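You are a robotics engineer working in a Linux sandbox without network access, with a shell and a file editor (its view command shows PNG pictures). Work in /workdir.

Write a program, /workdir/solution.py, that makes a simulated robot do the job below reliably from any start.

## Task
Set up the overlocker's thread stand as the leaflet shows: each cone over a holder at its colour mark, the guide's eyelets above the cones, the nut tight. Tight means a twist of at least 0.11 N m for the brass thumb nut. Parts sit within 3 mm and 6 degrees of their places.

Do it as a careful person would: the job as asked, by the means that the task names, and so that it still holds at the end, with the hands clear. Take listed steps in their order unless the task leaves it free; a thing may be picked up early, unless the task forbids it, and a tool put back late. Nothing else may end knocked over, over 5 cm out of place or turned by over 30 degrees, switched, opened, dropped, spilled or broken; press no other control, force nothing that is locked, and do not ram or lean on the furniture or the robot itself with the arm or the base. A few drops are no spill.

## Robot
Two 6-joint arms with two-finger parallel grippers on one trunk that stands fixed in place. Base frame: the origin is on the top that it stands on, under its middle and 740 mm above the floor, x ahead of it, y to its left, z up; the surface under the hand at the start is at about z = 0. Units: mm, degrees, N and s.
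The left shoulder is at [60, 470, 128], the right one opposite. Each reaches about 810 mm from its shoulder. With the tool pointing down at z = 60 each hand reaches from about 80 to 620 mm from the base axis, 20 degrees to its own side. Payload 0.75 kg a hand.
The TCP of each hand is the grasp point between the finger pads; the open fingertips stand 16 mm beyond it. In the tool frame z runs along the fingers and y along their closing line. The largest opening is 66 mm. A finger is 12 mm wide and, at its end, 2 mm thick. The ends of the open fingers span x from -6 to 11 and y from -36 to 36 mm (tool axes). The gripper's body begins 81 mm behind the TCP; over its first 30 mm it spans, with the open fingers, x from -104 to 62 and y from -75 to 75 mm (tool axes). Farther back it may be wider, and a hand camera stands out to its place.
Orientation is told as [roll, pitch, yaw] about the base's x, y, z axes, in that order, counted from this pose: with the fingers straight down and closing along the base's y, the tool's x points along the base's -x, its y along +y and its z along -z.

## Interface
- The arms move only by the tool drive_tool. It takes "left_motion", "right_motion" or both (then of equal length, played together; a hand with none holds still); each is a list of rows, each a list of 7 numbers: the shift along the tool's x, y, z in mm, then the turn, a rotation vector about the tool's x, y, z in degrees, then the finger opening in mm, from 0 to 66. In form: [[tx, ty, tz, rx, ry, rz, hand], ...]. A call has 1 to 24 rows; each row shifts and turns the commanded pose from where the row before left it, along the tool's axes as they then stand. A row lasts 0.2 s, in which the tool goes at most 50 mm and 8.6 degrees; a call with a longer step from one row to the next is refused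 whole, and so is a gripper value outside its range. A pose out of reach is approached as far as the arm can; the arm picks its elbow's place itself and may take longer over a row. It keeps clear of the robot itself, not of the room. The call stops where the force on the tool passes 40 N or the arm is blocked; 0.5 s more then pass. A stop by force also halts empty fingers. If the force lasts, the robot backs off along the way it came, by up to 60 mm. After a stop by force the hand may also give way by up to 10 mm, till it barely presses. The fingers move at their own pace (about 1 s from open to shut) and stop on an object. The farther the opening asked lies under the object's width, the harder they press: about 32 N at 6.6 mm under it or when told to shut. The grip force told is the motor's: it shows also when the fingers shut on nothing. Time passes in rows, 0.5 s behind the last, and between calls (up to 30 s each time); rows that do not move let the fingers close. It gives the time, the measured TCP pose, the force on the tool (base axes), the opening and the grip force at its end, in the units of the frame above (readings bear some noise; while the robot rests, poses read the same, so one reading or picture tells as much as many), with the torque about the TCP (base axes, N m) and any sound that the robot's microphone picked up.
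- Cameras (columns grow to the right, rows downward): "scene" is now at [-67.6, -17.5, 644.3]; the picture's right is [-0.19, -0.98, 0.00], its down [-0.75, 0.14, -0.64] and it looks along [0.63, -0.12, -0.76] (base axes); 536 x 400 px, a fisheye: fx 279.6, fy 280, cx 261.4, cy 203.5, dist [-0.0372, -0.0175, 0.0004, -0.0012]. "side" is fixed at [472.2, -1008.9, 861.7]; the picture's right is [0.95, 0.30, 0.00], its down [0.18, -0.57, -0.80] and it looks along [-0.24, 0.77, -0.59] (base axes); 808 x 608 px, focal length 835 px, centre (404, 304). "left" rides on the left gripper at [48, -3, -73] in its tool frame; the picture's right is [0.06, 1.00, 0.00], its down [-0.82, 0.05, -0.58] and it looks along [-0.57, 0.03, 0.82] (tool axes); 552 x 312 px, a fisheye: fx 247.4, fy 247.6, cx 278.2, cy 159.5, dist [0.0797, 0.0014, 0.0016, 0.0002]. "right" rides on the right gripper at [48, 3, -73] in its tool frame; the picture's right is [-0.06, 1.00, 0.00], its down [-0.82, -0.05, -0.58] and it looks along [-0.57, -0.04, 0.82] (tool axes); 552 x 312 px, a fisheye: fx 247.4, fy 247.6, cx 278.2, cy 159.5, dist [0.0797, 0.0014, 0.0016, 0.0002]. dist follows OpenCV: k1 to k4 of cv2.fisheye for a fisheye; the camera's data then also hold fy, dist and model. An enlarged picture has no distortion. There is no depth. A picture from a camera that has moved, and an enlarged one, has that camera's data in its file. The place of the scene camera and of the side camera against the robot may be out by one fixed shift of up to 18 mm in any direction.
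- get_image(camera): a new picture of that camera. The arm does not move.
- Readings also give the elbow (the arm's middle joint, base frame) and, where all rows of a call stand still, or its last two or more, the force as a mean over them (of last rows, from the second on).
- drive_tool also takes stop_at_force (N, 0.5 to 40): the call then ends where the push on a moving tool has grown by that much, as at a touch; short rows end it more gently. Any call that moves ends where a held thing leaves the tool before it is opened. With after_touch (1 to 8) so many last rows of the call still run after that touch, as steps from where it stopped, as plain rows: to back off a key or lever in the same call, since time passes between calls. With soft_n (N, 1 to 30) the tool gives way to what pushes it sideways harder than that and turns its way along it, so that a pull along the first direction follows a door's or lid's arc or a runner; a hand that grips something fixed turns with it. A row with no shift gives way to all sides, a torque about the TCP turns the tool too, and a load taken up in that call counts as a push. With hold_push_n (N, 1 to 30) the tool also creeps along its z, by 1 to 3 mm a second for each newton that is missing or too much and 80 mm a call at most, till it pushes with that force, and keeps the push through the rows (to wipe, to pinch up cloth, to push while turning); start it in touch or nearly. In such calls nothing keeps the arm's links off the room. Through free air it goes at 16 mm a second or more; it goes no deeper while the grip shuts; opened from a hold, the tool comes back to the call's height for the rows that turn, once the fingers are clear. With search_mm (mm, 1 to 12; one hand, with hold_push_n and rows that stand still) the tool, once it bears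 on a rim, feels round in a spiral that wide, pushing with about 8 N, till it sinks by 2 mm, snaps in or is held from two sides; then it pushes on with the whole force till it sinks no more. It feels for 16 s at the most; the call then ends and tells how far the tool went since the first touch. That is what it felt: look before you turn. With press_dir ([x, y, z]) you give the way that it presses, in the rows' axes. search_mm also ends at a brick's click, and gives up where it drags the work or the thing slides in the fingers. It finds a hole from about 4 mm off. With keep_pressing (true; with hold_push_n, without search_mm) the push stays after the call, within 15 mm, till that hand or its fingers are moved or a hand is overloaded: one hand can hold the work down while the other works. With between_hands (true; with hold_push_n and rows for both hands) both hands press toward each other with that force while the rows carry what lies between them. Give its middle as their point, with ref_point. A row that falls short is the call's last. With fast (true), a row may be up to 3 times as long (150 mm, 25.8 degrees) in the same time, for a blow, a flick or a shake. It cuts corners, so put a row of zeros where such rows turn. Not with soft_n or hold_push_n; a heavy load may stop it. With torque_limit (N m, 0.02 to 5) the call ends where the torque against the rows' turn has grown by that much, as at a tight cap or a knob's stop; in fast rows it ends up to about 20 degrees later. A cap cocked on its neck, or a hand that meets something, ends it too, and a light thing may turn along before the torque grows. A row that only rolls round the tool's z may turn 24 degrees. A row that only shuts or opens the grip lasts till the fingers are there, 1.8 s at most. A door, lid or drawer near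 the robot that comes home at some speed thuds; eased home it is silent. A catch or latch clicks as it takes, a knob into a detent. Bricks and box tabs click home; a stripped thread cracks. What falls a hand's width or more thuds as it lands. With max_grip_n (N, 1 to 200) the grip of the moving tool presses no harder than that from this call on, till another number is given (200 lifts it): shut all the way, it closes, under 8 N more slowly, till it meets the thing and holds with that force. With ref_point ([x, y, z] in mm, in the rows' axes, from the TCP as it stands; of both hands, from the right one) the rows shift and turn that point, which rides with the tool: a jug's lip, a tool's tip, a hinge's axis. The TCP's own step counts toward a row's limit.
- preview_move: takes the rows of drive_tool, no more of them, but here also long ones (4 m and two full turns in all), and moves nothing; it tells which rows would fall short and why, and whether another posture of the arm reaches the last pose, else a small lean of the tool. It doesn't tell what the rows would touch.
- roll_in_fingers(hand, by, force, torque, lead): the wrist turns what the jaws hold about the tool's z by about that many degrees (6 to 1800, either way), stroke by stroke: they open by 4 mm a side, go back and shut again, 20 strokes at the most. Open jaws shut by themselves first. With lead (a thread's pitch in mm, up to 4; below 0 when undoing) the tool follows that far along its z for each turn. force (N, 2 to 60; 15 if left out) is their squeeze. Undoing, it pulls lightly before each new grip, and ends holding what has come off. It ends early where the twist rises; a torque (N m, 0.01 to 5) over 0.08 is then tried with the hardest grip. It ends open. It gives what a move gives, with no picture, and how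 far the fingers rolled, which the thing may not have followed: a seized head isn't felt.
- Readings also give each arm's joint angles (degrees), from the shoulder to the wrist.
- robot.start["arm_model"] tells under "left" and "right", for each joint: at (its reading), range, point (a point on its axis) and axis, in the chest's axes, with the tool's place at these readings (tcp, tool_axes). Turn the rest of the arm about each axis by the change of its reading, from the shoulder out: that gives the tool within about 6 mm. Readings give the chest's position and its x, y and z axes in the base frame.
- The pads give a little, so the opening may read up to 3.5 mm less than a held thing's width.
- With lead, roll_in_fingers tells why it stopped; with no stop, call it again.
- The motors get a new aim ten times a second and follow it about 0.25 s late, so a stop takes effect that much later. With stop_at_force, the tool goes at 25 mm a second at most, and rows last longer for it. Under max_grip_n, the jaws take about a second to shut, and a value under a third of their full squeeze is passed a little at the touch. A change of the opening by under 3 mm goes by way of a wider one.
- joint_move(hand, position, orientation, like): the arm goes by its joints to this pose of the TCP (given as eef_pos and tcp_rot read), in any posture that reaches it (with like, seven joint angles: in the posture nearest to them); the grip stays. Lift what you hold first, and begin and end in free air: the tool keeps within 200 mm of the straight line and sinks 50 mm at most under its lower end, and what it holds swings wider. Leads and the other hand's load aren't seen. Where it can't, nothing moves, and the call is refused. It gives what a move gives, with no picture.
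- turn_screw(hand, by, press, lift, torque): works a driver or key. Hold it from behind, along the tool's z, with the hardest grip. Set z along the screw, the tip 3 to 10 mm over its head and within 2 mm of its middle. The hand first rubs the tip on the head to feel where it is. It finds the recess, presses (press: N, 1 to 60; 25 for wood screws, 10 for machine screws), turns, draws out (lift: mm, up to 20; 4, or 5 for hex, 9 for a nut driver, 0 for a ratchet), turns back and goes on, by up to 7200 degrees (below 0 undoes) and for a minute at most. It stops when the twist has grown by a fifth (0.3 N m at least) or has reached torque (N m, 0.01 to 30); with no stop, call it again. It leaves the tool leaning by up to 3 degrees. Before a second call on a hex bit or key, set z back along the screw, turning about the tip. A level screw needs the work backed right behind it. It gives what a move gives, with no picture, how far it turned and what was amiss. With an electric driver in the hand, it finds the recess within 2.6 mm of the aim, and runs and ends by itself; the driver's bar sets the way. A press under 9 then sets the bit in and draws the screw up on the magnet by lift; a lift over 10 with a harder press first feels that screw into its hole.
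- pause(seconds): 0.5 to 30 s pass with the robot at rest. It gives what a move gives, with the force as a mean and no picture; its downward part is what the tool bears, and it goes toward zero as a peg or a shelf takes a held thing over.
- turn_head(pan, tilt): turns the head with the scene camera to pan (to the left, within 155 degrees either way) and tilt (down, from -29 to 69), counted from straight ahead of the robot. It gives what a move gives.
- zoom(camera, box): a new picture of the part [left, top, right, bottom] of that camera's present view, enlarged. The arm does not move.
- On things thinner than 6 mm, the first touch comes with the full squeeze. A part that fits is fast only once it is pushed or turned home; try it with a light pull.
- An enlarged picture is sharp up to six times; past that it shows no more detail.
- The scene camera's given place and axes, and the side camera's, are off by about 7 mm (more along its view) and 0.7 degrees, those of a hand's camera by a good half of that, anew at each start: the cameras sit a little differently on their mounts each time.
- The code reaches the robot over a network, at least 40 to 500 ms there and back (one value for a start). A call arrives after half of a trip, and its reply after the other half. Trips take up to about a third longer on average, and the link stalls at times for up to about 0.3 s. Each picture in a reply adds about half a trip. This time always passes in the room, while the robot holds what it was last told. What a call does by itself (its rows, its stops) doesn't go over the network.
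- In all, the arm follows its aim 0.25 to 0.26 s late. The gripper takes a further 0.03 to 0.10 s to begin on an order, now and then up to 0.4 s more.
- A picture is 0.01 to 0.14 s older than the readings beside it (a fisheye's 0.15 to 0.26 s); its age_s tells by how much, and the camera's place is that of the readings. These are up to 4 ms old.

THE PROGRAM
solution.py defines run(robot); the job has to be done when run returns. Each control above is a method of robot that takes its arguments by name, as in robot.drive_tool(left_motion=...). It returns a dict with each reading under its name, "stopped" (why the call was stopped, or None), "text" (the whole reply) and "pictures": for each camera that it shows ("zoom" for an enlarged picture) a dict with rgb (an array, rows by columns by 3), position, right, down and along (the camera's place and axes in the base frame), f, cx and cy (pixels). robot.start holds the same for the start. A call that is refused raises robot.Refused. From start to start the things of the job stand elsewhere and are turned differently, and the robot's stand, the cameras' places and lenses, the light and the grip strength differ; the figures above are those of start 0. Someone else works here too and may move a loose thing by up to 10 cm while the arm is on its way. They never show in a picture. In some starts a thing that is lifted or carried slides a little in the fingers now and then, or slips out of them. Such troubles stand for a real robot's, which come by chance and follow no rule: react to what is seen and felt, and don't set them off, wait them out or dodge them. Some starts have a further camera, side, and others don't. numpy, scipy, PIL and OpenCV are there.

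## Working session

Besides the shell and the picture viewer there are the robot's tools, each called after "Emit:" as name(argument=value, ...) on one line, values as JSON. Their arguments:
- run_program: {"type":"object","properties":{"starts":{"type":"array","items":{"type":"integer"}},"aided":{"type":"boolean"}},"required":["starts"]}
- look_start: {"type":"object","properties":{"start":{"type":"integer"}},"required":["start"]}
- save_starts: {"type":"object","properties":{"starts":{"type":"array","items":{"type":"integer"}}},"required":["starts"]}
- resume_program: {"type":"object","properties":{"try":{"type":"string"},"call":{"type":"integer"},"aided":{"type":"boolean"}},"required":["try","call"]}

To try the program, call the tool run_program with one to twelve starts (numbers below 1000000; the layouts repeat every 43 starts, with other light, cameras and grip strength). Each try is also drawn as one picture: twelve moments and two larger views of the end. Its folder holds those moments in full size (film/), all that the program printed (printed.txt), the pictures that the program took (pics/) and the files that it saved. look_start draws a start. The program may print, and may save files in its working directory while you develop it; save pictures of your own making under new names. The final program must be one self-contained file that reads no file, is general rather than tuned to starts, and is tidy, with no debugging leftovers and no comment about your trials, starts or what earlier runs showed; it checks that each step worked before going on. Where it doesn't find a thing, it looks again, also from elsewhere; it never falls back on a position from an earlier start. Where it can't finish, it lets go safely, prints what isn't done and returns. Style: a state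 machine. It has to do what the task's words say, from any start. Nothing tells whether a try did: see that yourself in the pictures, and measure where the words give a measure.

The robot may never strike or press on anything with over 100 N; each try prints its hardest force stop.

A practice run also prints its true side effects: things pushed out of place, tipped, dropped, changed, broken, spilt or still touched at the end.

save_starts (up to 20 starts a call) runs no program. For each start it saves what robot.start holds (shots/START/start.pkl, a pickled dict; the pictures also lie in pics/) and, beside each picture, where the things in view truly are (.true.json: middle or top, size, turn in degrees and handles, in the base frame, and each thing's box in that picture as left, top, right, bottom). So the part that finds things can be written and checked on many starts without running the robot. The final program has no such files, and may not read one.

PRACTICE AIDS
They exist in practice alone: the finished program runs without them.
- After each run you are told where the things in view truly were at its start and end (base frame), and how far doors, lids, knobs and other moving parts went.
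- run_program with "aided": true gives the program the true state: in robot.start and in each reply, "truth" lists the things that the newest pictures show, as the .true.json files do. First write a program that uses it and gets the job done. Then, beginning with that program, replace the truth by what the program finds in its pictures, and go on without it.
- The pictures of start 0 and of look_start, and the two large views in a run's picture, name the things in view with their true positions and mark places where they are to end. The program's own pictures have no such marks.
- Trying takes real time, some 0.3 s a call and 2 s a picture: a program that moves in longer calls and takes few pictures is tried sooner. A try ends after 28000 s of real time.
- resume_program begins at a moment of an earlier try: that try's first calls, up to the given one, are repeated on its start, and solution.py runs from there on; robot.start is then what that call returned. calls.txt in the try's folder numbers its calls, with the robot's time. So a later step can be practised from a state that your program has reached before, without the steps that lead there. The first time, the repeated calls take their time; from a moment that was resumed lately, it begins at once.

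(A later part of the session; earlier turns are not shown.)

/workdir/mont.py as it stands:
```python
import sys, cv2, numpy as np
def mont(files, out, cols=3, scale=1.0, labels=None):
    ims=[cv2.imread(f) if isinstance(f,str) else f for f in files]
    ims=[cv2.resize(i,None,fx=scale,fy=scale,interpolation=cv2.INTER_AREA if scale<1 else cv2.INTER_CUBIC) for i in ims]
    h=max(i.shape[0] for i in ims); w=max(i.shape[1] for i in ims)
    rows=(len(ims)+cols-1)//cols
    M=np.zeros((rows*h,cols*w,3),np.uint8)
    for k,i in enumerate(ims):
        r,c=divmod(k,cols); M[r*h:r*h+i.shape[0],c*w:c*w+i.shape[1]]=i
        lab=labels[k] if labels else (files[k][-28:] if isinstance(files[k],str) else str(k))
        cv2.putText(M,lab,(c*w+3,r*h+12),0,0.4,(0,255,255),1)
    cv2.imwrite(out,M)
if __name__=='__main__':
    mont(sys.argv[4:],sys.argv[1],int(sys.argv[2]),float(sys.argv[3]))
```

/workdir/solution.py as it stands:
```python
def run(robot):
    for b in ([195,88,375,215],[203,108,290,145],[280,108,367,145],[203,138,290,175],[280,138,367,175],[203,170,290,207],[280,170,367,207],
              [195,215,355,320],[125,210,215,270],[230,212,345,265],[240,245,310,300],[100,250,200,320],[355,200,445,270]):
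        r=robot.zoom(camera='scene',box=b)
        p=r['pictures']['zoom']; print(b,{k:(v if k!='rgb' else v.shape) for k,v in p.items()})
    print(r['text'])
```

```bash
cd /workdir; ls runs/003_start3 runs/003_start3/pics; cat runs/003_start3/calls.txt; P=runs/003_start3/pics; python3 mont.py v/a.png 3 1 $(ls $P/*zoom*.png | sed -n 2,7p); python3 mont.py v/b.png 3 1 $(ls $P/*zoom*.png | sed -n 8,13p)
```

```text
runs/003_start3:
calls.txt
film
film.png
pics
printed.txt
solution.py

runs/003_start3/pics:
000_left.json
000_left.png
000_right.json
000_right.png
000_scene.json
000_scene.png
000_side.json
000_side.png
001_zoom.json
001_zoom.png
002_zoom.json
002_zoom.png
003_zoom.json
003_zoom.png
004_zoom.json
004_zoom.png
005_zoom.json
005_zoom.png
006_zoom.json
006_zoom.png
007_zoom.json
007_zoom.png
008_zoom.json
008_zoom.png
009_zoom.json
009_zoom.png
010_zoom.json
010_zoom.png
011_zoom.json
011_zoom.png
012_zoom.json
012_zoom.png
013_zoom.json
013_zoom.png
1 0.1 s zoom
2 0.4 s zoom
3 0.6 s zoom
4 0.9 s zoom
5 1.2 s zoom
6 1.5 s zoom
7 1.8 s zoom
8 2.1 s zoom
9 2.3 s zoom
10 2.6 s zoom
11 2.9 s zoom
12 3.1 s zoom
13 3.4 s zoom
```

View /workdir/v/a.png

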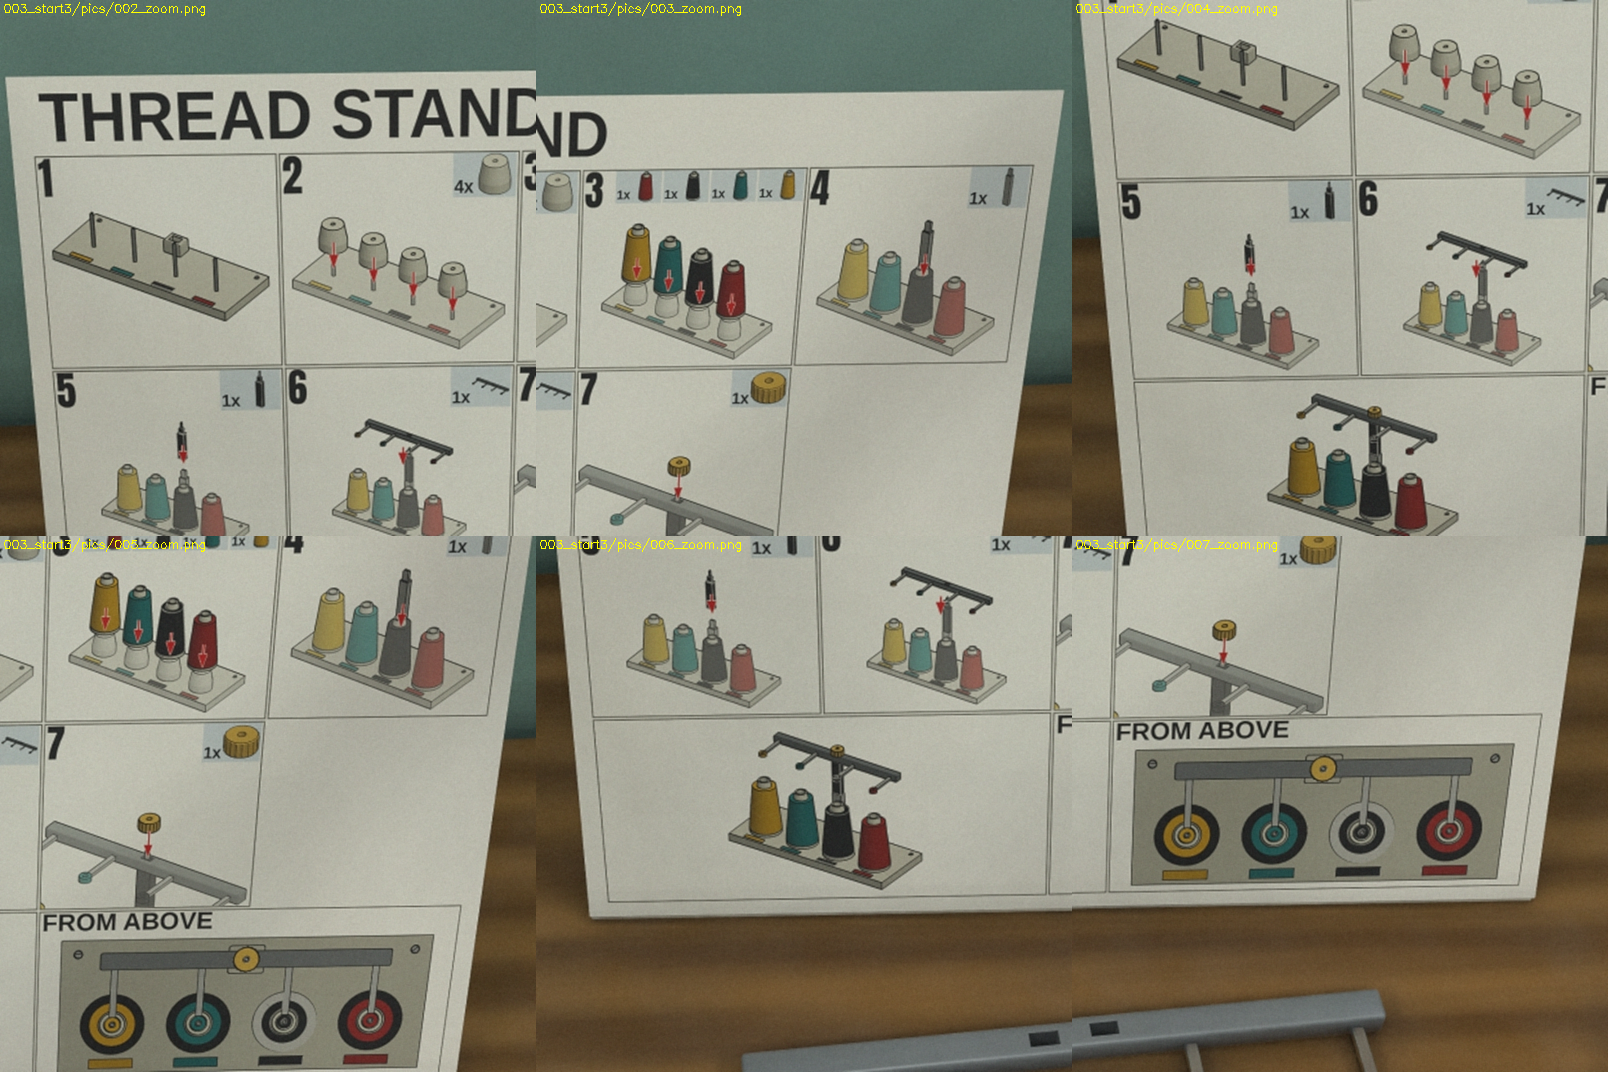

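View /workdir/v/b.png

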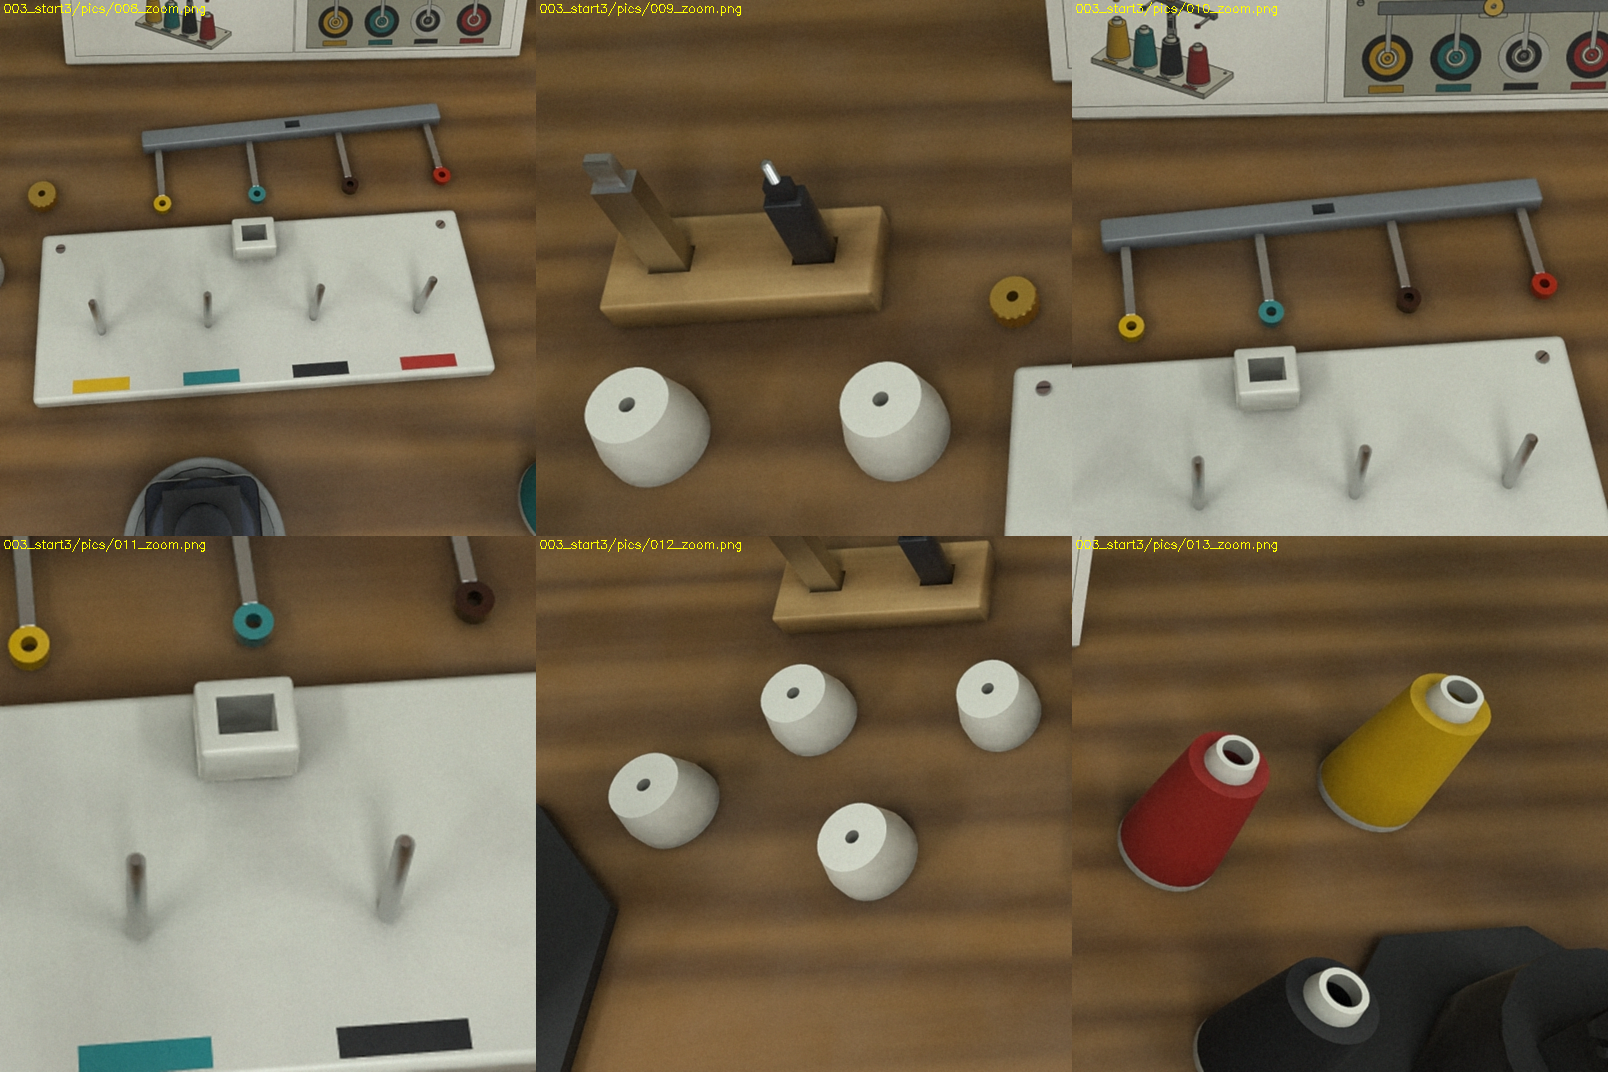

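```bash
cd /workdir; python3 - <<'E'
import json,pickle,collections,numpy as np
S=collections.defaultdict(set)
for s in range(30):
    for t in json.load(open(f'/workdir/shots/{s}/pics/000_scene.true.json'))['things']:
        S[t['name']].add((tuple(t['size']),tuple(t['foot_top_z'])))
    d=pickle.load(open(f'/workdir/shots/{s}/start.pkl','rb'))
    if s<8:
        for c in ('scene','left','right'):
            p=d['pictures'][c]; print(s,c,p['rgb'].shape,p['f'],p['fy'],p['cx'],p['cy'],p['dist'])
for k,v in S.items(): print(k,v)
d=pickle.load(open(f'/workdir/shots/1/start.pkl','rb'))
print(d['arm_model'])
E
python3 mont.py v/a.png 4 0.75 shots/{10,11,12,13,14,15,16,17,18,19,20,21,22,23,24,25,26,27,28,29}/pics/000_scene.png
```

```text
0 scene (400, 536, 3) 279.6 280.0 261.4 203.5 [-0.0372 -0.0175  0.0004 -0.0012]
0 left (312, 552, 3) 247.4 247.6 278.2 159.5 [0.0797 0.0014 0.0016 0.0002]
0 right (312, 552, 3) 247.4 247.6 278.2 159.5 [0.0797 0.0014 0.0016 0.0002]
1 scene (400, 536, 3) 279.6 280.0 261.4 203.5 [-0.0372 -0.0175  0.0004 -0.0012]
1 left (312, 552, 3) 247.4 247.6 278.2 159.5 [0.0797 0.0014 0.0016 0.0002]
1 right (312, 552, 3) 247.4 247.6 278.2 159.5 [0.0797 0.0014 0.0016 0.0002]
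2 scene (400, 536, 3) 279.6 280.0 261.4 203.5 [-0.0372 -0.0175  0.0004 -0.0012]
2 left (312, 552, 3) 247.4 247.6 278.2 159.5 [0.0797 0.0014 0.0016 0.0002]
2 right (312, 552, 3) 247.4 247.6 278.2 159.5 [0.0797 0.0014 0.0016 0.0002]
3 scene (400, 536, 3) 279.6 280.0 261.4 203.5 [-0.0372 -0.0175  0.0004 -0.0012]
3 left (312, 552, 3) 247.4 247.6 278.2 159.5 [0.0797 0.0014 0.0016 0.0002]
3 right (312, 552, 3) 247.4 247.6 278.2 159.5 [0.0797 0.0014 0.0016 0.0002]
4 scene (400, 536, 3) 279.6 280.0 261.4 203.5 [-0.0372 -0.0175  0.0004 -0.0012]
4 left (312, 552, 3) 247.4 247.6 278.2 159.5 [0.0797 0.0014 0.0016 0.0002]
4 right (312, 552, 3) 247.4 247.6 278.2 159.5 [0.0797 0.0014 0.0016 0.0002]
5 scene (400, 536, 3) 279.6 280.0 261.4 203.5 [-0.0372 -0.0175  0.0004 -0.0012]
5 left (312, 552, 3) 247.4 247.6 278.2 159.5 [0.0797 0.0014 0.0016 0.0002]
5 right (312, 552, 3) 247.4 247.6 278.2 159.5 [0.0797 0.0014 0.0016 0.0002]
6 scene (400, 536, 3) 279.6 280.0 261.4 203.5 [-0.0372 -0.0175  0.0004 -0.0012]
6 left (312, 552, 3) 247.4 247.6 278.2 159.5 [0.0797 0.0014 0.0016 0.0002]
6 right (312, 552, 3) 247.4 247.6 278.2 159.5 [0.0797 0.0014 0.0016 0.0002]
7 scene (400, 536, 3) 279.6 280.0 261.4 203.5 [-0.0372 -0.0175  0.0004 -0.0012]
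7 left (312, 552, 3) 247.4 247.6 278.2 159.5 [0.0797 0.0014 0.0016 0.0002]
7 right (312, 552, 3) 247.4 247.6 278.2 159.5 [0.0797 0.0014 0.0016 0.0002]
white cone holder {((46.0, 46.0, 40.0), (0.0, 40.0))}
yellow thread cone {((58.0, 55.0, 110.0), (0.0, 110.0))}
teal thread cone {((58.0, 55.0, 110.0), (0.0, 110.0))}
black thread cone {((58.0, 55.0, 110.0), (0.0, 110.0))}
red thread cone {((58.0, 55.0, 110.0), (0.0, 110.0))}
silver lower mast {((18.0, 12.0, 110.0), (4.0, 114.0))}
black upper mast {((18.0, 12.0, 99.0), (4.0, 103.0))}
grey thread guide {((260.0, 75.0, 14.0), (0.0, 14.0))}
brass thumb nut {((24.0, 23.0, 12.0), (0.0, 12.0))}
leaflet {((420.0, 193.0, 265.0), (0.0, 265.0))}
{'left': {'at': [19.55, -11.4, 0.0, 87.53, -0.07, 104.49, 19.52], 'range': [[-175.0, 175.0], [-104.0, 70.0], [0.0, 0.0], [2.0, 178.0], [-175.0, 175.0], [-105.0, 126.0], [-175.0, 175.0]], 'point': [[60.0, 470.0, -48.0], [60.0, 470.0, 0.0], [60.0, 470.0, 0.0], [59.1, 470.3, 305.9], [242.1, 405.3, 353.8], [333.6, 372.9, 377.8], [332.6, 373.4, 273.1]], 'axis': [[0.0, 0.0, -1.0], [0.3346, 0.9424, 0.0], [0.0, 0.0, 0.0], [0.3346, 0.9424, 0.0], [-0.9149, 0.3248, -0.2398], [0.3343, 0.9425, 0.0013], [0.0097, -0.0048, 0.9999]], 'slides': [False, False, False, False, False, False, False], 'tcp': [331.7, 373.8, 178.1], 'tool_axes': [[-1.0, -0.0006, 0.0089], [-0.0006, 1.0, 0.0048], [-0.0089, 0.0048, -0.9999]]}, 'right': {'at': [-0.02, -3.86, 0.0, 99.04, 0.04, 85.48, 0.09], 'range': [[-175.0, 175.0], [-104.0, 70.0], [0.0, 0.0], [2.0, 178.0], [-175.0, 175.0], [-105.0, 126.0], [-175.0, 175.0]], 'point': [[60.0, -470.0, -48.0], [60.0, -470.0, 0.0], [60.0, -470.0, 0.0], [99.2, -470.0, 303.4], [298.4, -470.1, 285.3], [398.0, -470.1, 276.3], [396.8, -470.0, 171.6]], 'axis': [[0.0, 0.0, 1.0], [0.0003, 1.0, 0.0], [0.0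, 0.0, 0.0], [0.0003, 1.0, 0.0], [0.9959, -0.0003, -0.0902], [0.0004, 1.0, 0.0007], [-0.0114, 0.0008, -0.9999]], 'slides': [False, False, False, False, False, False, False], 'tcp': [395.8, -470.0, 76.6], 'tool_axes': [[-0.9999, 0.0028, 0.0106], [0.0028, 1.0, 0.0007], [-0.0106, 0.0007, -0.9999]]}}
```

View /workdir/v/a.png

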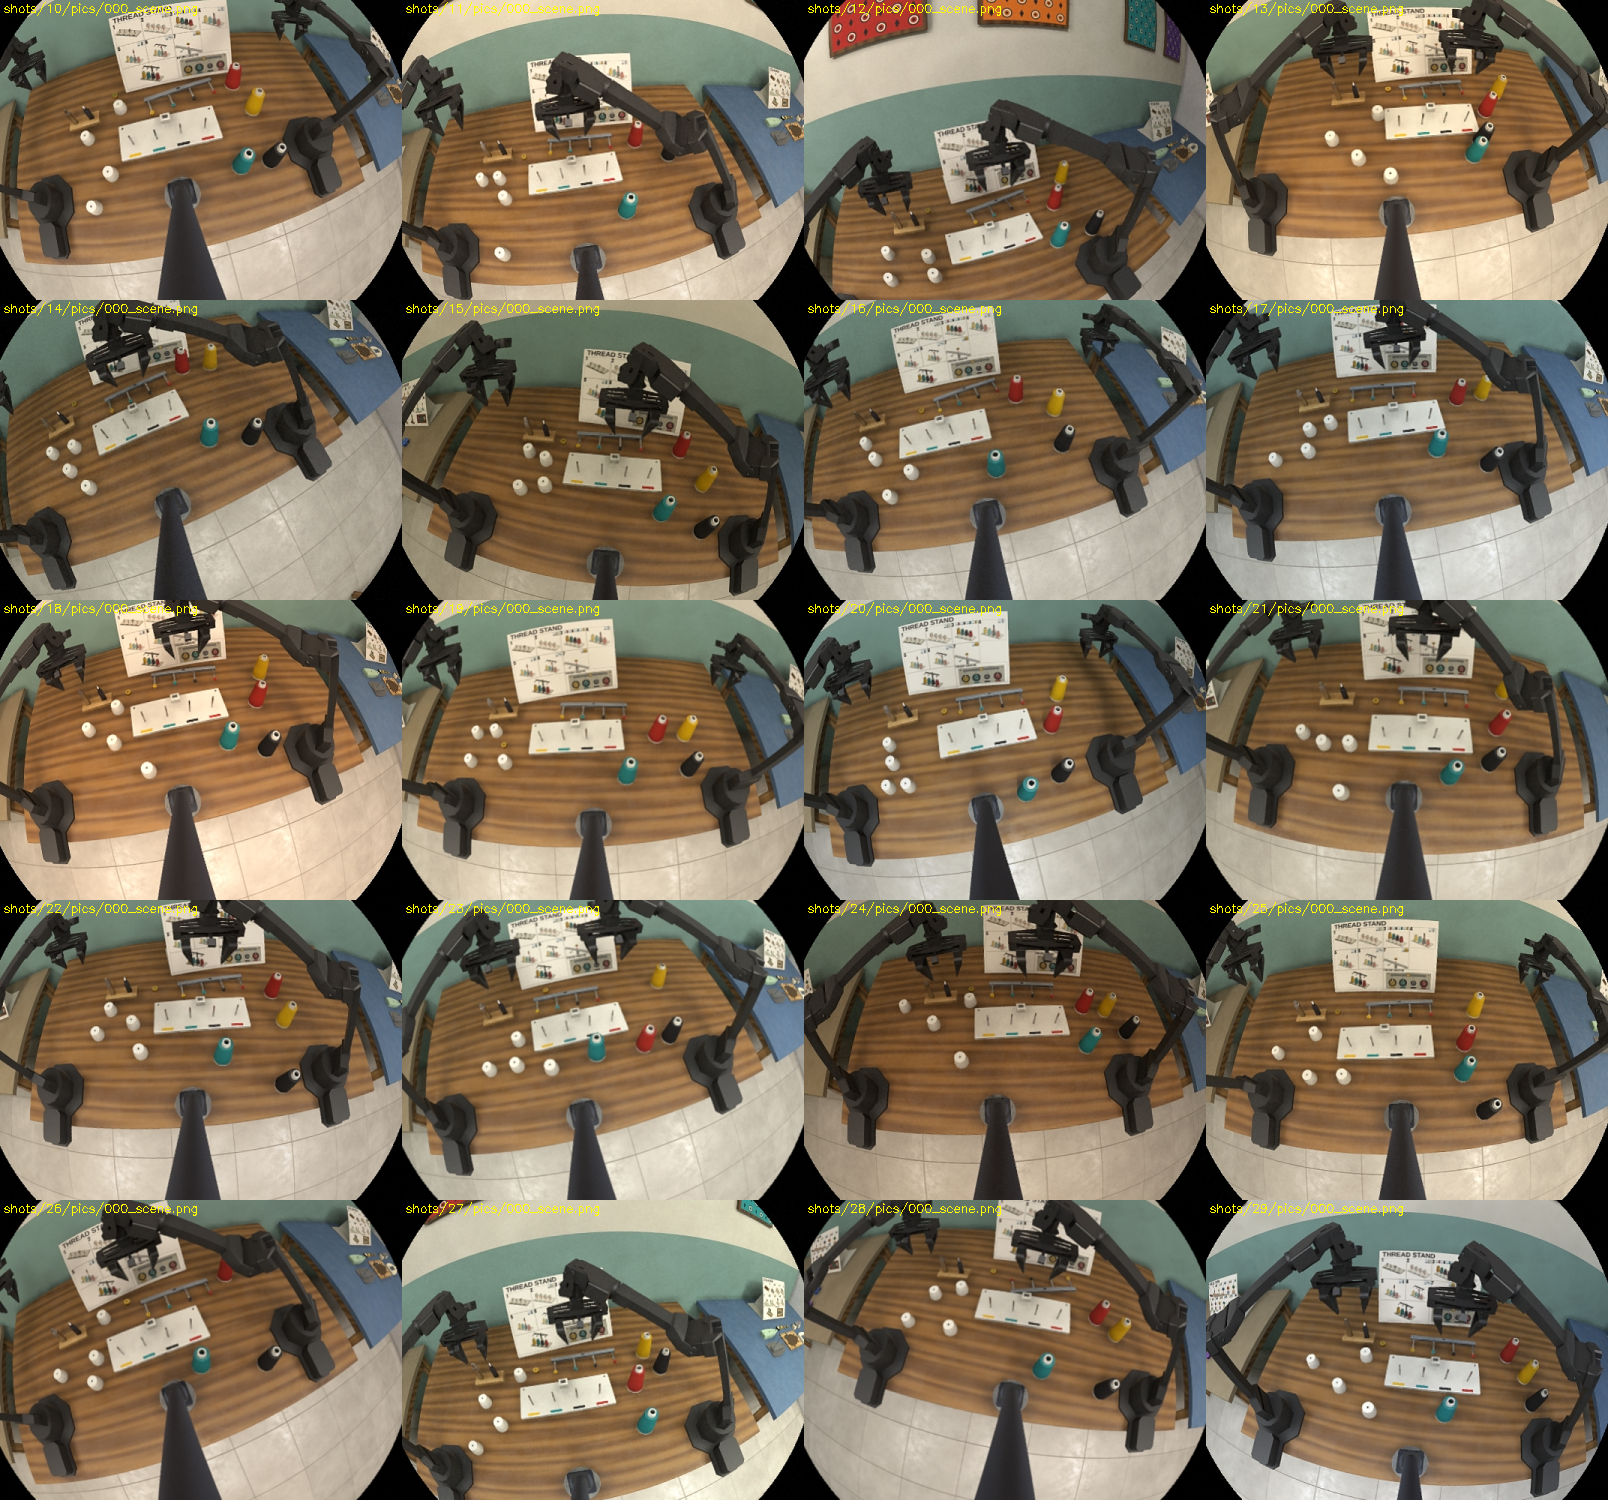

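```bash
cd /workdir; cat > xlib.py <<'E'
import math, time, pickle
import numpy as np
from scipy.spatial.transform import Rotation as Rot
R0=np.diag([-1.,1.,-1.])
def rpy2R(rpy): return Rot.from_euler('xyz',rpy,degrees=True).as_matrix()@R0
def R2rpy(R): return Rot.from_matrix(R@R0).as_euler('xyz',degrees=True)
def rv(R): return Rot.from_matrix(R).as_rotvec(degrees=True)
def rm(v): return Rot.from_rotvec(v,degrees=True).as_matrix()
class Arm:
    def __init__(s,robot,h):
        s.r=robot; s.h=h; s.take(robot.start); s.cp=s.p.copy(); s.cR=s.R.copy(); s.g=66
    def take(s,d):
        s.d=d; s.p=np.array(d[s.h+'_eef_pos']); s.R=rpy2R(d[s.h+'_tcp_rot']); s.q=np.array(d[s.h+'_joint angles']); s.F=np.array(d[s.h+'_ft_force'])
    def go(s,p,R=None,g=None,step=40,still=0,**kw):
        R=s.cR if R is None else R
        if g is not None: s.g=g
        p=np.array(p,float); w=rv(s.cR.T@R)
        n=max(1,int(np.ceil(max(np.linalg.norm(p-s.cp)/step,np.linalg.norm(w)/8))))
        rows=[list(map(float,[*((s.cR@rm(w*i/n)).T@(p-s.cp)/n),*(w/n),s.g])) for i in range(n)]+[[0,0,0,0,0,0,s.g]]*still
        for i in range(0,len(rows),24):
            d=s.r.drive_tool(**{s.h+'_motion':rows[i:i+24]},**kw)
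        s.cp=p; s.cR=R; s.take(d); return d
    def st(s,t=''):
        print(t,'t',s.d['time'],'cmd',s.cp.round(1),'err',(s.p-s.cp).round(1),'rot',rv(s.R@s.cR.T).round(1),'F',s.F,'q',s.q,s.d['stopped'])
E
cat xlib.py - > solution.py <<'E'
def run(robot):
    import os; print(os.getcwd(), [m for m in dir(robot) if not m.startswith('_')])
    a=Arm(robot,'left'); b=Arm(robot,'right')
    t=time.time()
    d=a.go([200,100,200],rpy2R([0,0,0])); print(time.time()-t, d['text'], list(d['pictures']), d.keys()); a.st()
    for i in range(3): a.go(a.cp); a.st('rest')
    for ax in range(3):
        for sg in (1,-1):
            for i in range(6):
                a.go(a.cp+np.eye(3)[ax]*sg*1.5); a.st(f'ax{ax} {sg}')
    print(time.time()-t)
    d=robot.get_image(camera='left'); print(time.time()-t,d['text'],d.keys())
    d=robot.zoom(camera='left',box=[200,50,350,200]); print(time.time()-t,d['text'],d.keys())
    d=robot.preview_move(left_motion=[[-300,-200,0,0,0,0,66]]); print(time.time()-t,d['text'],d.keys())
E
```

```text
(no output)
```

Emit:
run_program(starts=[3])

```text
start 3: the program ran to its end; ended at 38 s after 43 calls; force stops 0; side effects: none; picture: runs/004_start3/film.png
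truly, at the start (base frame, mm): white cone holder middle [121.0, 232.0, 20.0], turned -30.0 degrees; white cone holder middle [157.0, 352.0, 20.0], turned 176.0 degrees; white cone holder middle [201.0, 169.0, 20.0], turned -170.0 degrees; white cone holder middle [206.0, 281.0, 20.0], turned -157.0 degrees; yellow thread cone middle [259.0, -465.0, 55.0], turned 140.0 degrees; teal thread cone middle [12.0, -240.0, 55.0], turned 50.0 degrees; black thread cone middle [100.0, -329.0, 55.0], turned -101.0 degrees; red thread cone middle [230.0, -327.0, 55.0], turned -64.0 degrees; silver lower mast middle [290.0, 285.0, 59.0], turned -90.0 degrees; black upper mast middle [290.0, 215.0, 53.0], turned -90.0 degrees; grey thread guide middle [285.0, -96.0, 7.0], turned -87.0 degrees; brass thumb nut middle [264.0, 118.0, 6.0], turned 81.0 degrees; leaflet middle [486.0, -110.0, 133.0], turned -93.0 degrees
truly, at the end (base frame, mm): white cone holder middle [121.0, 232.0, 20.0], turned -30.0 degrees; white cone holder middle [157.0, 352.0, 20.0], turned 176.0 degrees; white cone holder middle [201.0, 169.0, 20.0], turned -170.0 degrees; white cone holder middle [206.0, 281.0, 20.0], turned -157.0 degrees; yellow thread cone middle [259.0, -465.0, 55.0], turned 140.0 degrees; teal thread cone middle [12.0, -240.0, 55.0], turned 50.0 degrees; black thread cone middle [100.0, -329.0, 55.0], turned -101.0 degrees; red thread cone middle [230.0, -327.0, 55.0], turned -64.0 degrees; silver lower mast middle [290.0, 285.0, 59.0], turned -90.0 degrees; black upper mast middle [290.0, 215.0, 53.0], turned -90.0 degrees; grey thread guide middle [285.0, -96.0, 7.0], turned -87.0 degrees; brass thumb nut middle [264.0, 118.0, 6.0], turned 81.0 degrees; leaflet middle [486.0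, -110.0, 133.0], turned -93.0 degrees
.4  6.8  0.  87.9 -0.5 86.1 69.4] None
ax1 -1 t 25.3 cmd [200.  101.5 200. ] err [ 0.1  1.8 -3.7] rot [ 0.6 -0.4  0.1] F [-3.4 10.3 -6.9] q [69.4  6.8  0.  87.5 -0.5 86.1 69.4] None
ax1 -1 t 26.2 cmd [200. 100. 200.] err [ 0.5  2.3 -2. ] rot [ 0.3 -0.5  0.1] F [-4.3 12.3 -5.9] q [69.4  6.8  0.  87.2 -0.5 86.1 69.4] None
ax2 1 t 27.1 cmd [200.  100.  201.5] err [-0.2  1.4 -1.1] rot [ 0.2 -0.5  0. ] F [-4.4 13.2 -8.1] q [69.5  6.8  0.  86.7 -0.5 86.4 69.5] None
ax2 1 t 28.0 cmd [200. 100. 203.] err [-0.2  1.2 -1.2] rot [ 0.2 -0.5  0. ] F [-4.3 13.7 -6.2] q [69.5  6.9  0.  86.4 -0.5 86.7 69.5] None
ax2 1 t 28.8 cmd [200.  100.  204.5] err [-0.3  1.5 -2.3] rot [ 0.3 -0.5  0. ] F [-4.2 12.1 -7.5] q [69.5  6.9  0.  86.3 -0.5 86.9 69.5] None
ax2 1 t 29.7 cmd [200. 100. 206.] err [-0.3  1.5 -2.7] rot [ 0.4 -0.5  0. ] F [-4.1 11.4 -7.3] q [69.5  6.9  0.  86.1 -0.5 87.2 69.5] None
ax2 1 t 30.6 cmd [200.  100.  207.5] err [-0.2  1.5 -3.4] rot [ 0.4 -0.5  0. ] F [-4.3 11.9 -7.2] q [69.5  6.9  0.  85.9 -0.5 87.4 69.5] None
ax2 1 t 31.5 cmd [200. 100. 209.] err [-0.5  1.5 -3.2] rot [ 0.4 -0.5  0. ] F [-3.8 12.6 -7.4] q [69.5  6.9  0.  85.6 -0.5 87.7 69.5] None
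ax2 -1 t 32.4 cmd [200.  100.  207.5] err [-0.4  1.3 -1.3] rot [ 0.3 -0.5  0. ] F [-1.5  3.9 -0.5] q [69.5  6.9  0.  85.5 -0.5 87.7 69.5] None
ax2 -1 t 33.3 cmd [200. 100. 206.] err [-0.4  1.2  0.1] rot [ 0.3 -0.5  0. ] F [-1.2  0.6  3.1] q [69.5  6.9  0.  85.5 -0.5 87.7 69.5] None
ax2 -1 t 34.2 cmd [200.  100.  204.5] err [0.2 0.3 1.4] rot [ 0.1 -0.6  0. ] F [ 0.3 -2.1  5.2] q [69.5  6.9  0.  85.6 -0.5 87.5 69.5] None
ax2 -1 t 35.1 cmd [200. 100. 203.] err [0.3 0.7 1.3] rot [ 0.1 -0.6  0. ] F [ 1.8 -4.5  7. ] q [69.5  6.9  0.  85.8 -0.5 87.2 69.5] None
ax2 -1 t 36.0 cmd [200.  100.  201.5] err [ 0.4 -0.2  2.5] rot [ 0.  -0.6  0. ] F [ 2.  -3.   6.9] q [69.5  6.9  0.  85.9 -0.5 86.9 69.5] None
ax2 -1 t 36.9 cmd [200. 100. 200.] err [-0.2  0.5  1.4] rot [ 0.1 -0.6  0. ] F [ 1.9 -4.6  6.1] q [69.6  7.   0.  86.4 -0.5 86.6 69.5] None
29.736649751663208
31.035420656204224 taken dict_keys(['stopped', 'text', 'taken', 'pictures'])
32.13052940368652 3.41 times; it has an f, cx and cy of its own dict_keys(['stopped', 'text', '3.41 times; it has an f, cx and cy of its own', 'pictures'])
32.82792854309082 left hand would fall short: row 1 (row 1: the arm is stretched; short by 194.0 mm and 0.0 degrees; no clear posture reaches the last pose from here) dict_keys(['stopped', 'text', 'left hand would fall short', 'pictures'])
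```

```bash
cd /workdir; head -60 runs/004_start3/printed.txt | cut -c1-260; ls runs/004_start3/pics
```

```text
/workdir/runs/004_start3 ['Refused', 'start']
1.4917633533477783 time: 2.1
left_eef_pos: [197.6, 105.9, 197.9]
left_tcp_rot: [0.5, -0.3, 0.0]
left_ft_force: [-4.3, 12.9, -3.7]
left_torque: [0.37, 0.21, -0.06]
left_opening: 66.0
left_finger_force: 0.0
left_joint angles: [69.5, 6.2, 0.0, 88.1, -0.4, 86.1, 69.5]
left_elbow: [92.2, 384.0, 419.9]
right_eef_pos: [396.1, -469.4, 204.8]
right_tcp_rot: [-0.1, 0.5, 0.0]
right_ft_force: [-0.6, 0.0, 1.3]
right_torque: [0.03, 0.18, 0.04]
right_opening: 66.0
right_finger_force: 0.1
right_joint angles: [0.1, -3.9, 0.0, 99.0, -0.1, 85.4, 0.1]
right_elbow: [98.8, -470.0, 431.0]
left joints allow a turn about the tool's z of: [240.0, -100.0]
chest position: [-0.1, 0.1, 127.9]
chest axes: [[1.0, 0.0, 0.0], [0.0, 1.0, 0.0], [0.0, 0.0, 1.0]]
head pan, tilt: [-3.6, 53.3] [] dict_keys(['stopped', 'text', 'time', 'left_eef_pos', 'left_tcp_rot', 'left_ft_force', 'left_torque', 'left_opening', 'left_finger_force', 'left_joint angles', 'left_elbow', 'right_eef_pos', 'right_tcp_rot', 'right_ft_force', 'r
 t 2.1 cmd [200. 100. 200.] err [-2.4  5.9 -2.1] rot [ 0.5 -0.3  0. ] F [-4.3 12.9 -3.7] q [69.5  6.2  0.  88.1 -0.4 86.1 69.5] None
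rest t 2.9 cmd [200. 100. 200.] err [-2.9  4.9 -2. ] rot [ 0.5 -0.4  0. ] F [-3.8 12.5 -4.6] q [69.7  6.3  0.  87.9 -0.5 86.1 69.6] None
rest t 3.8 cmd [200. 100. 200.] err [-2.9  4.7 -1.9] rot [ 0.5 -0.4  0. ] F [-4.2 11.9 -3.2] q [69.7  6.3  0.  87.9 -0.5 86.1 69.6] None
rest t 4.7 cmd [200. 100. 200.] err [-2.8  4.5 -1.8] rot [ 0.4 -0.4  0. ] F [-3.4 12.1 -3.2] q [69.7  6.3  0.  87.9 -0.5 86.1 69.6] None
ax0 1 t 5.6 cmd [201.5 100.  200. ] err [-3.6  2.7 -1.8] rot [ 0.3 -0.4  0. ] F [-7.  13.5 -6.1] q [69.7  6.6  0.  87.5 -0.5 86.1 69.6] None
ax0 1 t 6.4 cmd [203. 100. 200.] err [-3.5  1.5 -1.6] rot [ 0.2 -0.5  0.1] F [-5.2 13.8 -5.6] q [69.5  6.9  0.  87.1 -0.5 86.1 69.6] None
ax0 1 t 7.3 cmd [204.5 100.  200. ] err [-2.9  1.5 -0.9] rot [ 0.1 -0.5  0.1] F [-5.1 13.8 -6.2] q [69.3  6.9  0.  86.9 -0.5 86.2 69.3] None
ax0 1 t 8.2 cmd [206. 100. 200.] err [-3.   0.9 -0.9] rot [ 0.1 -0.5  0.1] F [-5.8 14.6 -6.1] q [69.   7.1  0.  86.6 -0.5 86.3 69.1] None
ax0 1 t 9.1 cmd [207.5 100.  200. ] err [-2.2  0.3 -1.2] rot [ 0.1 -0.5  0.1] F [-5.3 13.1 -5.6] q [68.8  7.4  0.  86.3 -0.5 86.3 68.9] None
ax0 1 t 10.0 cmd [209. 100. 200.] err [-1.7  0.9 -0.9] rot [ 0.1 -0.5  0.1] F [-6.  14.  -6.4] q [68.5  7.4  0.  86.2 -0.5 86.3 68.5] None
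ax0 -1 t 10.9 cmd [207.5 100.  200. ] err [ 0.   0.8 -0.8] rot [ 0.1 -0.5  0.1] F [-1.4  5.4 -2.3] q [68.5  7.5  0.  86.2 -0.5 86.3 68.5] None
ax0 -1 t 11.9 cmd [206. 100. 200.] err [ 0.8  0.7 -0.9] rot [ 0.2 -0.5  0. ] F [0.7 2.7 1. ] q [68.6  7.5  0.  86.2 -0.5 86.3 68.5] None
ax0 -1 t 12.8 cmd [204.5 100.  200. ] err [ 0.7  0.  -1. ] rot [ 0.2 -0.5  0. ] F [1.  0.5 2. ] q [68.9  7.5  0.  86.2 -0.5 86.3 68.8] None
ax0 -1 t 13.7 cmd [203. 100. 200.] err [ 0.5 -0.6 -1.3] rot [ 0.2 -0.5  0. ] F [ 1.1 -0.5  2.6] q [69.1  7.5  0.  86.2 -0.5 86.3 69. ] None
ax0 -1 t 14.6 cmd [201.5 100.  200. ] err [-0.5 -0.8 -1.7] rot [ 0.3 -0.5  0. ] F [ 2.8 -7.3  5. ] q [69.5  7.5  0.  86.4 -0.5 86.3 69.4] None
ax0 -1 t 15.5 cmd [200. 100. 200.] err [ 0.9 -0.7 -1.9] rot [ 0.4 -0.5  0. ] F [ 3.4 -6.8  5.4] q [69.5  7.5  0.  86.4 -0.5 86.3 69.4] None
ax1 1 t 16.4 cmd [200.  101.5 200. ] err [-0.2 -1.6 -3.4] rot [ 0.6 -0.4  0. ] F [ 4.5 -8.7  3.7] q [69.6  7.5  0.  86.6 -0.5 86.3 69.5] None
ax1 1 t 17.2 cmd [200. 103. 200.] err [-0.3 -2.5 -4.3] rot [ 0.7 -0.3  0. ] F [  3.5 -10.6   5.3] q [69.6  7.5  0.  86.8 -0.5 86.3 69.5] None
ax1 1 t 18.1 cmd [200.  104.5 200. ] err [-1.2 -2.  -6.9] rot [ 1.2 -0.1  0. ] F [  3.7 -13.9   4.8] q [69.6  7.4  0.  87.3 -0.5 86.3 69.5] None
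ax1 1 t 19.0 cmd [200. 106. 200.] err [-1.1 -2.  -9.4] rot [1.5 0.  0. ] F [  5.7 -16.    5.2] q [69.5  7.4  0.  87.9 -0.5 86.2 69.5] None
ax1 1 t 19.9 cmd [200.  107.5 200. ] err [-0.9 -2.9 -8.6] rot [ 1.4 -0.1  0.1] F [  6.3 -16.7   3.9] q [69.4  7.2  0.  87.9 -0.5 86.2 69.5] None
ax1 1 t 20.8 cmd [200. 109. 200.] err [-1.4 -1.9 -9.4] rot [1.6 0.  0.1] F [  5.6 -17.4   4.6] q [69.3  6.9  0.  88.5 -0.5 86.1 69.4] None
ax1 -1 t 21.7 cmd [200.  107.5 200. ] err [-1.4 -0.3 -9.3] rot [1.6 0.  0.1] F [ 1.8 -6.1 -2.4] q [69.3  6.9  0.  88.6 -0.5 86.1 69.4] None
ax1 -1 t 22.6 cmd [200. 106. 200.] err [-1.4  1.1 -9.1] rot [1.6 0.  0.1] F [ 0.8  0.3 -4.3] q [69.3  6.9  0.  88.5 -0.5 86.1 69.4] None
ax1 -1 t 23.5 cmd [200.  104.5 200. ] err [-1.1  2.6 -8.6] rot [1.5 0.  0.1] F [-0.9  3.5 -5.2] q [69.3  6.8  0.  88.5 -0.5 86.1 69.4] None
ax1 -1 t 24.4 cmd [200. 103. 200.] err [-0.2  1.6 -5.6] rot [ 0.9 -0.3  0.1] F [-2.6  9.4 -7.7] q [69.4  6.8  0.  87.9 -0.5 86.1 69.4] None
ax1 -1 t 25.3 cmd [200.  101.5 200. ] err [ 0.1  1.8 -3.7] rot [ 0.6 -0.4  0.1] F [-3.4 10.3 -6.9] q [69.4  6.8  0.  87.5 -0.5 86.1 69.4] None
ax1 -1 t 26.2 cmd [200. 100. 200.] err [ 0.5  2.3 -2. ] rot [ 0.3 -0.5  0.1] F [-4.3 12.3 -5.9] q [69.4  6.8  0.  87.2 -0.5 86.1 69.4] None
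ax2 1 t 27.1 cmd [200.  100.  201.5] err [-0.2  1.4 -1.1] rot [ 0.2 -0.5  0. ] F [-4.4 13.2 -8.1] q [69.5  6.8  0.  86.7 -0.5 86.4 69.5] None
ax2 1 t 28.0 cmd [200. 100. 203.] err [-0.2  1.2 -1.2] rot [ 0.2 -0.5  0. ] F [-4.3 13.7 -6.2] q [69.5  6.9  0.  86.4 -0.5 86.7 69.5] None
ax2 1 t 28.8 cmd [200.  100.  204.5] err [-0.3  1.5 -2.3] rot [ 0.3 -0.5  0. ] F [-4.2 12.1 -7.5] q [69.5  6.9  0.  86.3 -0.5 86.9 69.5] None
ax2 1 t 29.7 cmd [200. 100. 206.] err [-0.3  1.5 -2.7] rot [ 0.4 -0.5  0. ] F [-4.1 11.4 -7.3] q [69.5  6.9  0.  86.1 -0.5 87.2 69.5] None
ax2 1 t 30.6 cmd [200.  100.  207.5] err [-0.2  1.5 -3.4] rot [ 0.4 -0.5  0. ] F [-4.3 11.9 -7.2] q [69.5  6.9  0.  85.9 -0.5 87.4 69.5] None
ax2 1 t 31.5 cmd [200. 100. 209.] err [-0.5  1.5 -3.2] rot [ 0.4 -0.5  0. ] F [-3.8 12.6 -7.4] q [69.5  6.9  0.  85.6 -0.5 87.7 69.5] None
ax2 -1 t 32.4 cmd [200.  100.  207.5] err [-0.4  1.3 -1.3] rot [ 0.3 -0.5  0. ] F [-1.5  3.9 -0.5] q [69.5  6.9  0.  85.5 -0.5 87.7 69.5] None
ax2 -1 t 33.3 cmd [200. 100. 206.] err [-0.4  1.2  0.1] rot [ 0.3 -0.5  0. ] F [-1.2  0.6  3.1] q [69.5  6.9  0.  85.5 -0.5 87.7 69.5] None
ax2 -1 t 34.2 cmd [200.  100.  204.5] err [0.2 0.3 1.4] rot [ 0.1 -0.6  0. ] F [ 0.3 -2.1  5.2] q [69.5  6.9  0.  85.6 -0.5 87.5 69.5] None
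ax2 -1 t 35.1 cmd [200. 100. 203.] err [0.3 0.7 1.3] rot [ 0.1 -0.6  0. ] F [ 1.8 -4.5  7. ] q [69.5  6.9  0.  85.8 -0.5 87.2 69.5] None
000_left.json
000_left.png
000_right.json
000_right.png
000_scene.json
000_scene.png
000_side.json
000_side.png
047_left.json
047_left.png
048_zoom.json
048_zoom.png
```

```bash
cd /workdir; cat >> xlib.py <<'E'
def proj(p,X):
    Rc=np.array([p['right'],p['down'],p['along']]); c=Rc@(np.array(X,float)-p['position'])
    if 'dist' in p:
        r=math.hypot(c[0],c[1]); th=math.atan2(r,c[2]); k=p['dist']; td=th*(1+k[0]*th**2+k[1]*th**4+k[2]*th**6+k[3]*th**8)
        return np.array([p['cx']+p['f']*td*c[0]/r,p['cy']+p['fy']*td*c[1]/r])
    return np.array([p['cx']+p['f']*c[0]/c[2],p['cy']+p['f']*c[1]/c[2]])
def zoomat(robot,cam,p,X,half):
    u=proj(p,X); H,W=p['rgb'].shape[:2]
    u=np.clip(u,half,[W-half,H-half])
    return robot.zoom(camera=cam,box=[int(u[0]-half),int(u[1]-half),int(u[0]+half),int(u[1]+half)])['pictures']['zoom']
def ori(yaw,lean=0,roll=0):
    return (Rot.from_euler('z',yaw,degrees=True)*Rot.from_euler('y',-lean,degrees=True)*Rot.from_euler('x',roll,degrees=True)).as_matrix()@R0
E
cat xlib.py - > solution.py <<'E'
def run(robot):
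    log=[]
    T={}
    for t in robot.start['truth']['things'] if isinstance(robot.start['truth'],dict) else robot.start['truth']: T.setdefault(t['name'],[]).append(t)
    print(robot.start['truth'])
    P=robot.start['pictures']
    for n,X,h in [('holders',[165,260,20],70),('masts',[290,250,60],60),('plateL',[185,20,20],67),('plateR',[185,-150,20],67),('sock',[225,-65,20],67),('guide',[285,-96,7],90),('cone',[230,-327,55],67),('cone2',[12,-240,55],67),('cone3',[259,-465,55],67)]:
        log.append(dict(n='side_'+n,z=zoomat(robot,'side',P['side'],X,h)))
    a=Arm(robot,'left'); b=Arm(robot,'right')
    rng=np.random.default_rng(0)
    for arm,sg in ((a,1),(b,-1)):
        home=arm.cp.copy()
        arm.go([250,sg*300,260],ori(0))
        for i in range(22):
            yaw=-sg*rng.uniform(-10,90); lean=rng.uniform(-5,25); 
            tgt=np.array([190,-65+rng.uniform(-60,60)+sg*20,0])
            z=rng.uniform(150,260)
            p=tgt+np.array([0,0,z])-Rot.from_euler('z',yaw,degrees=True).apply([1,0,0])*(z*np.tan(np.radians(lean+5))*0.6)
            p[0]=max(p[0],130)
            arm.go(p,ori(yaw,lean,rng.uniform(-5,5)),still=2); arm.st()
            im=robot.get_image(camera=arm.h)['pictures'][arm.h]
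            z=robot.zoom(camera=arm.h,box=[150,0,406,256])['pictures']['zoom'] if i%2==0 else None
            log.append(dict(n=arm.h,d=arm.d,cp=arm.cp,cR=arm.cR,im=im,z=z))
        arm.go([250,sg*300,260],ori(0)); arm.go(home)
    pickle.dump(log,open('log.pkl','wb'))
E
```

```text
(no output)
```

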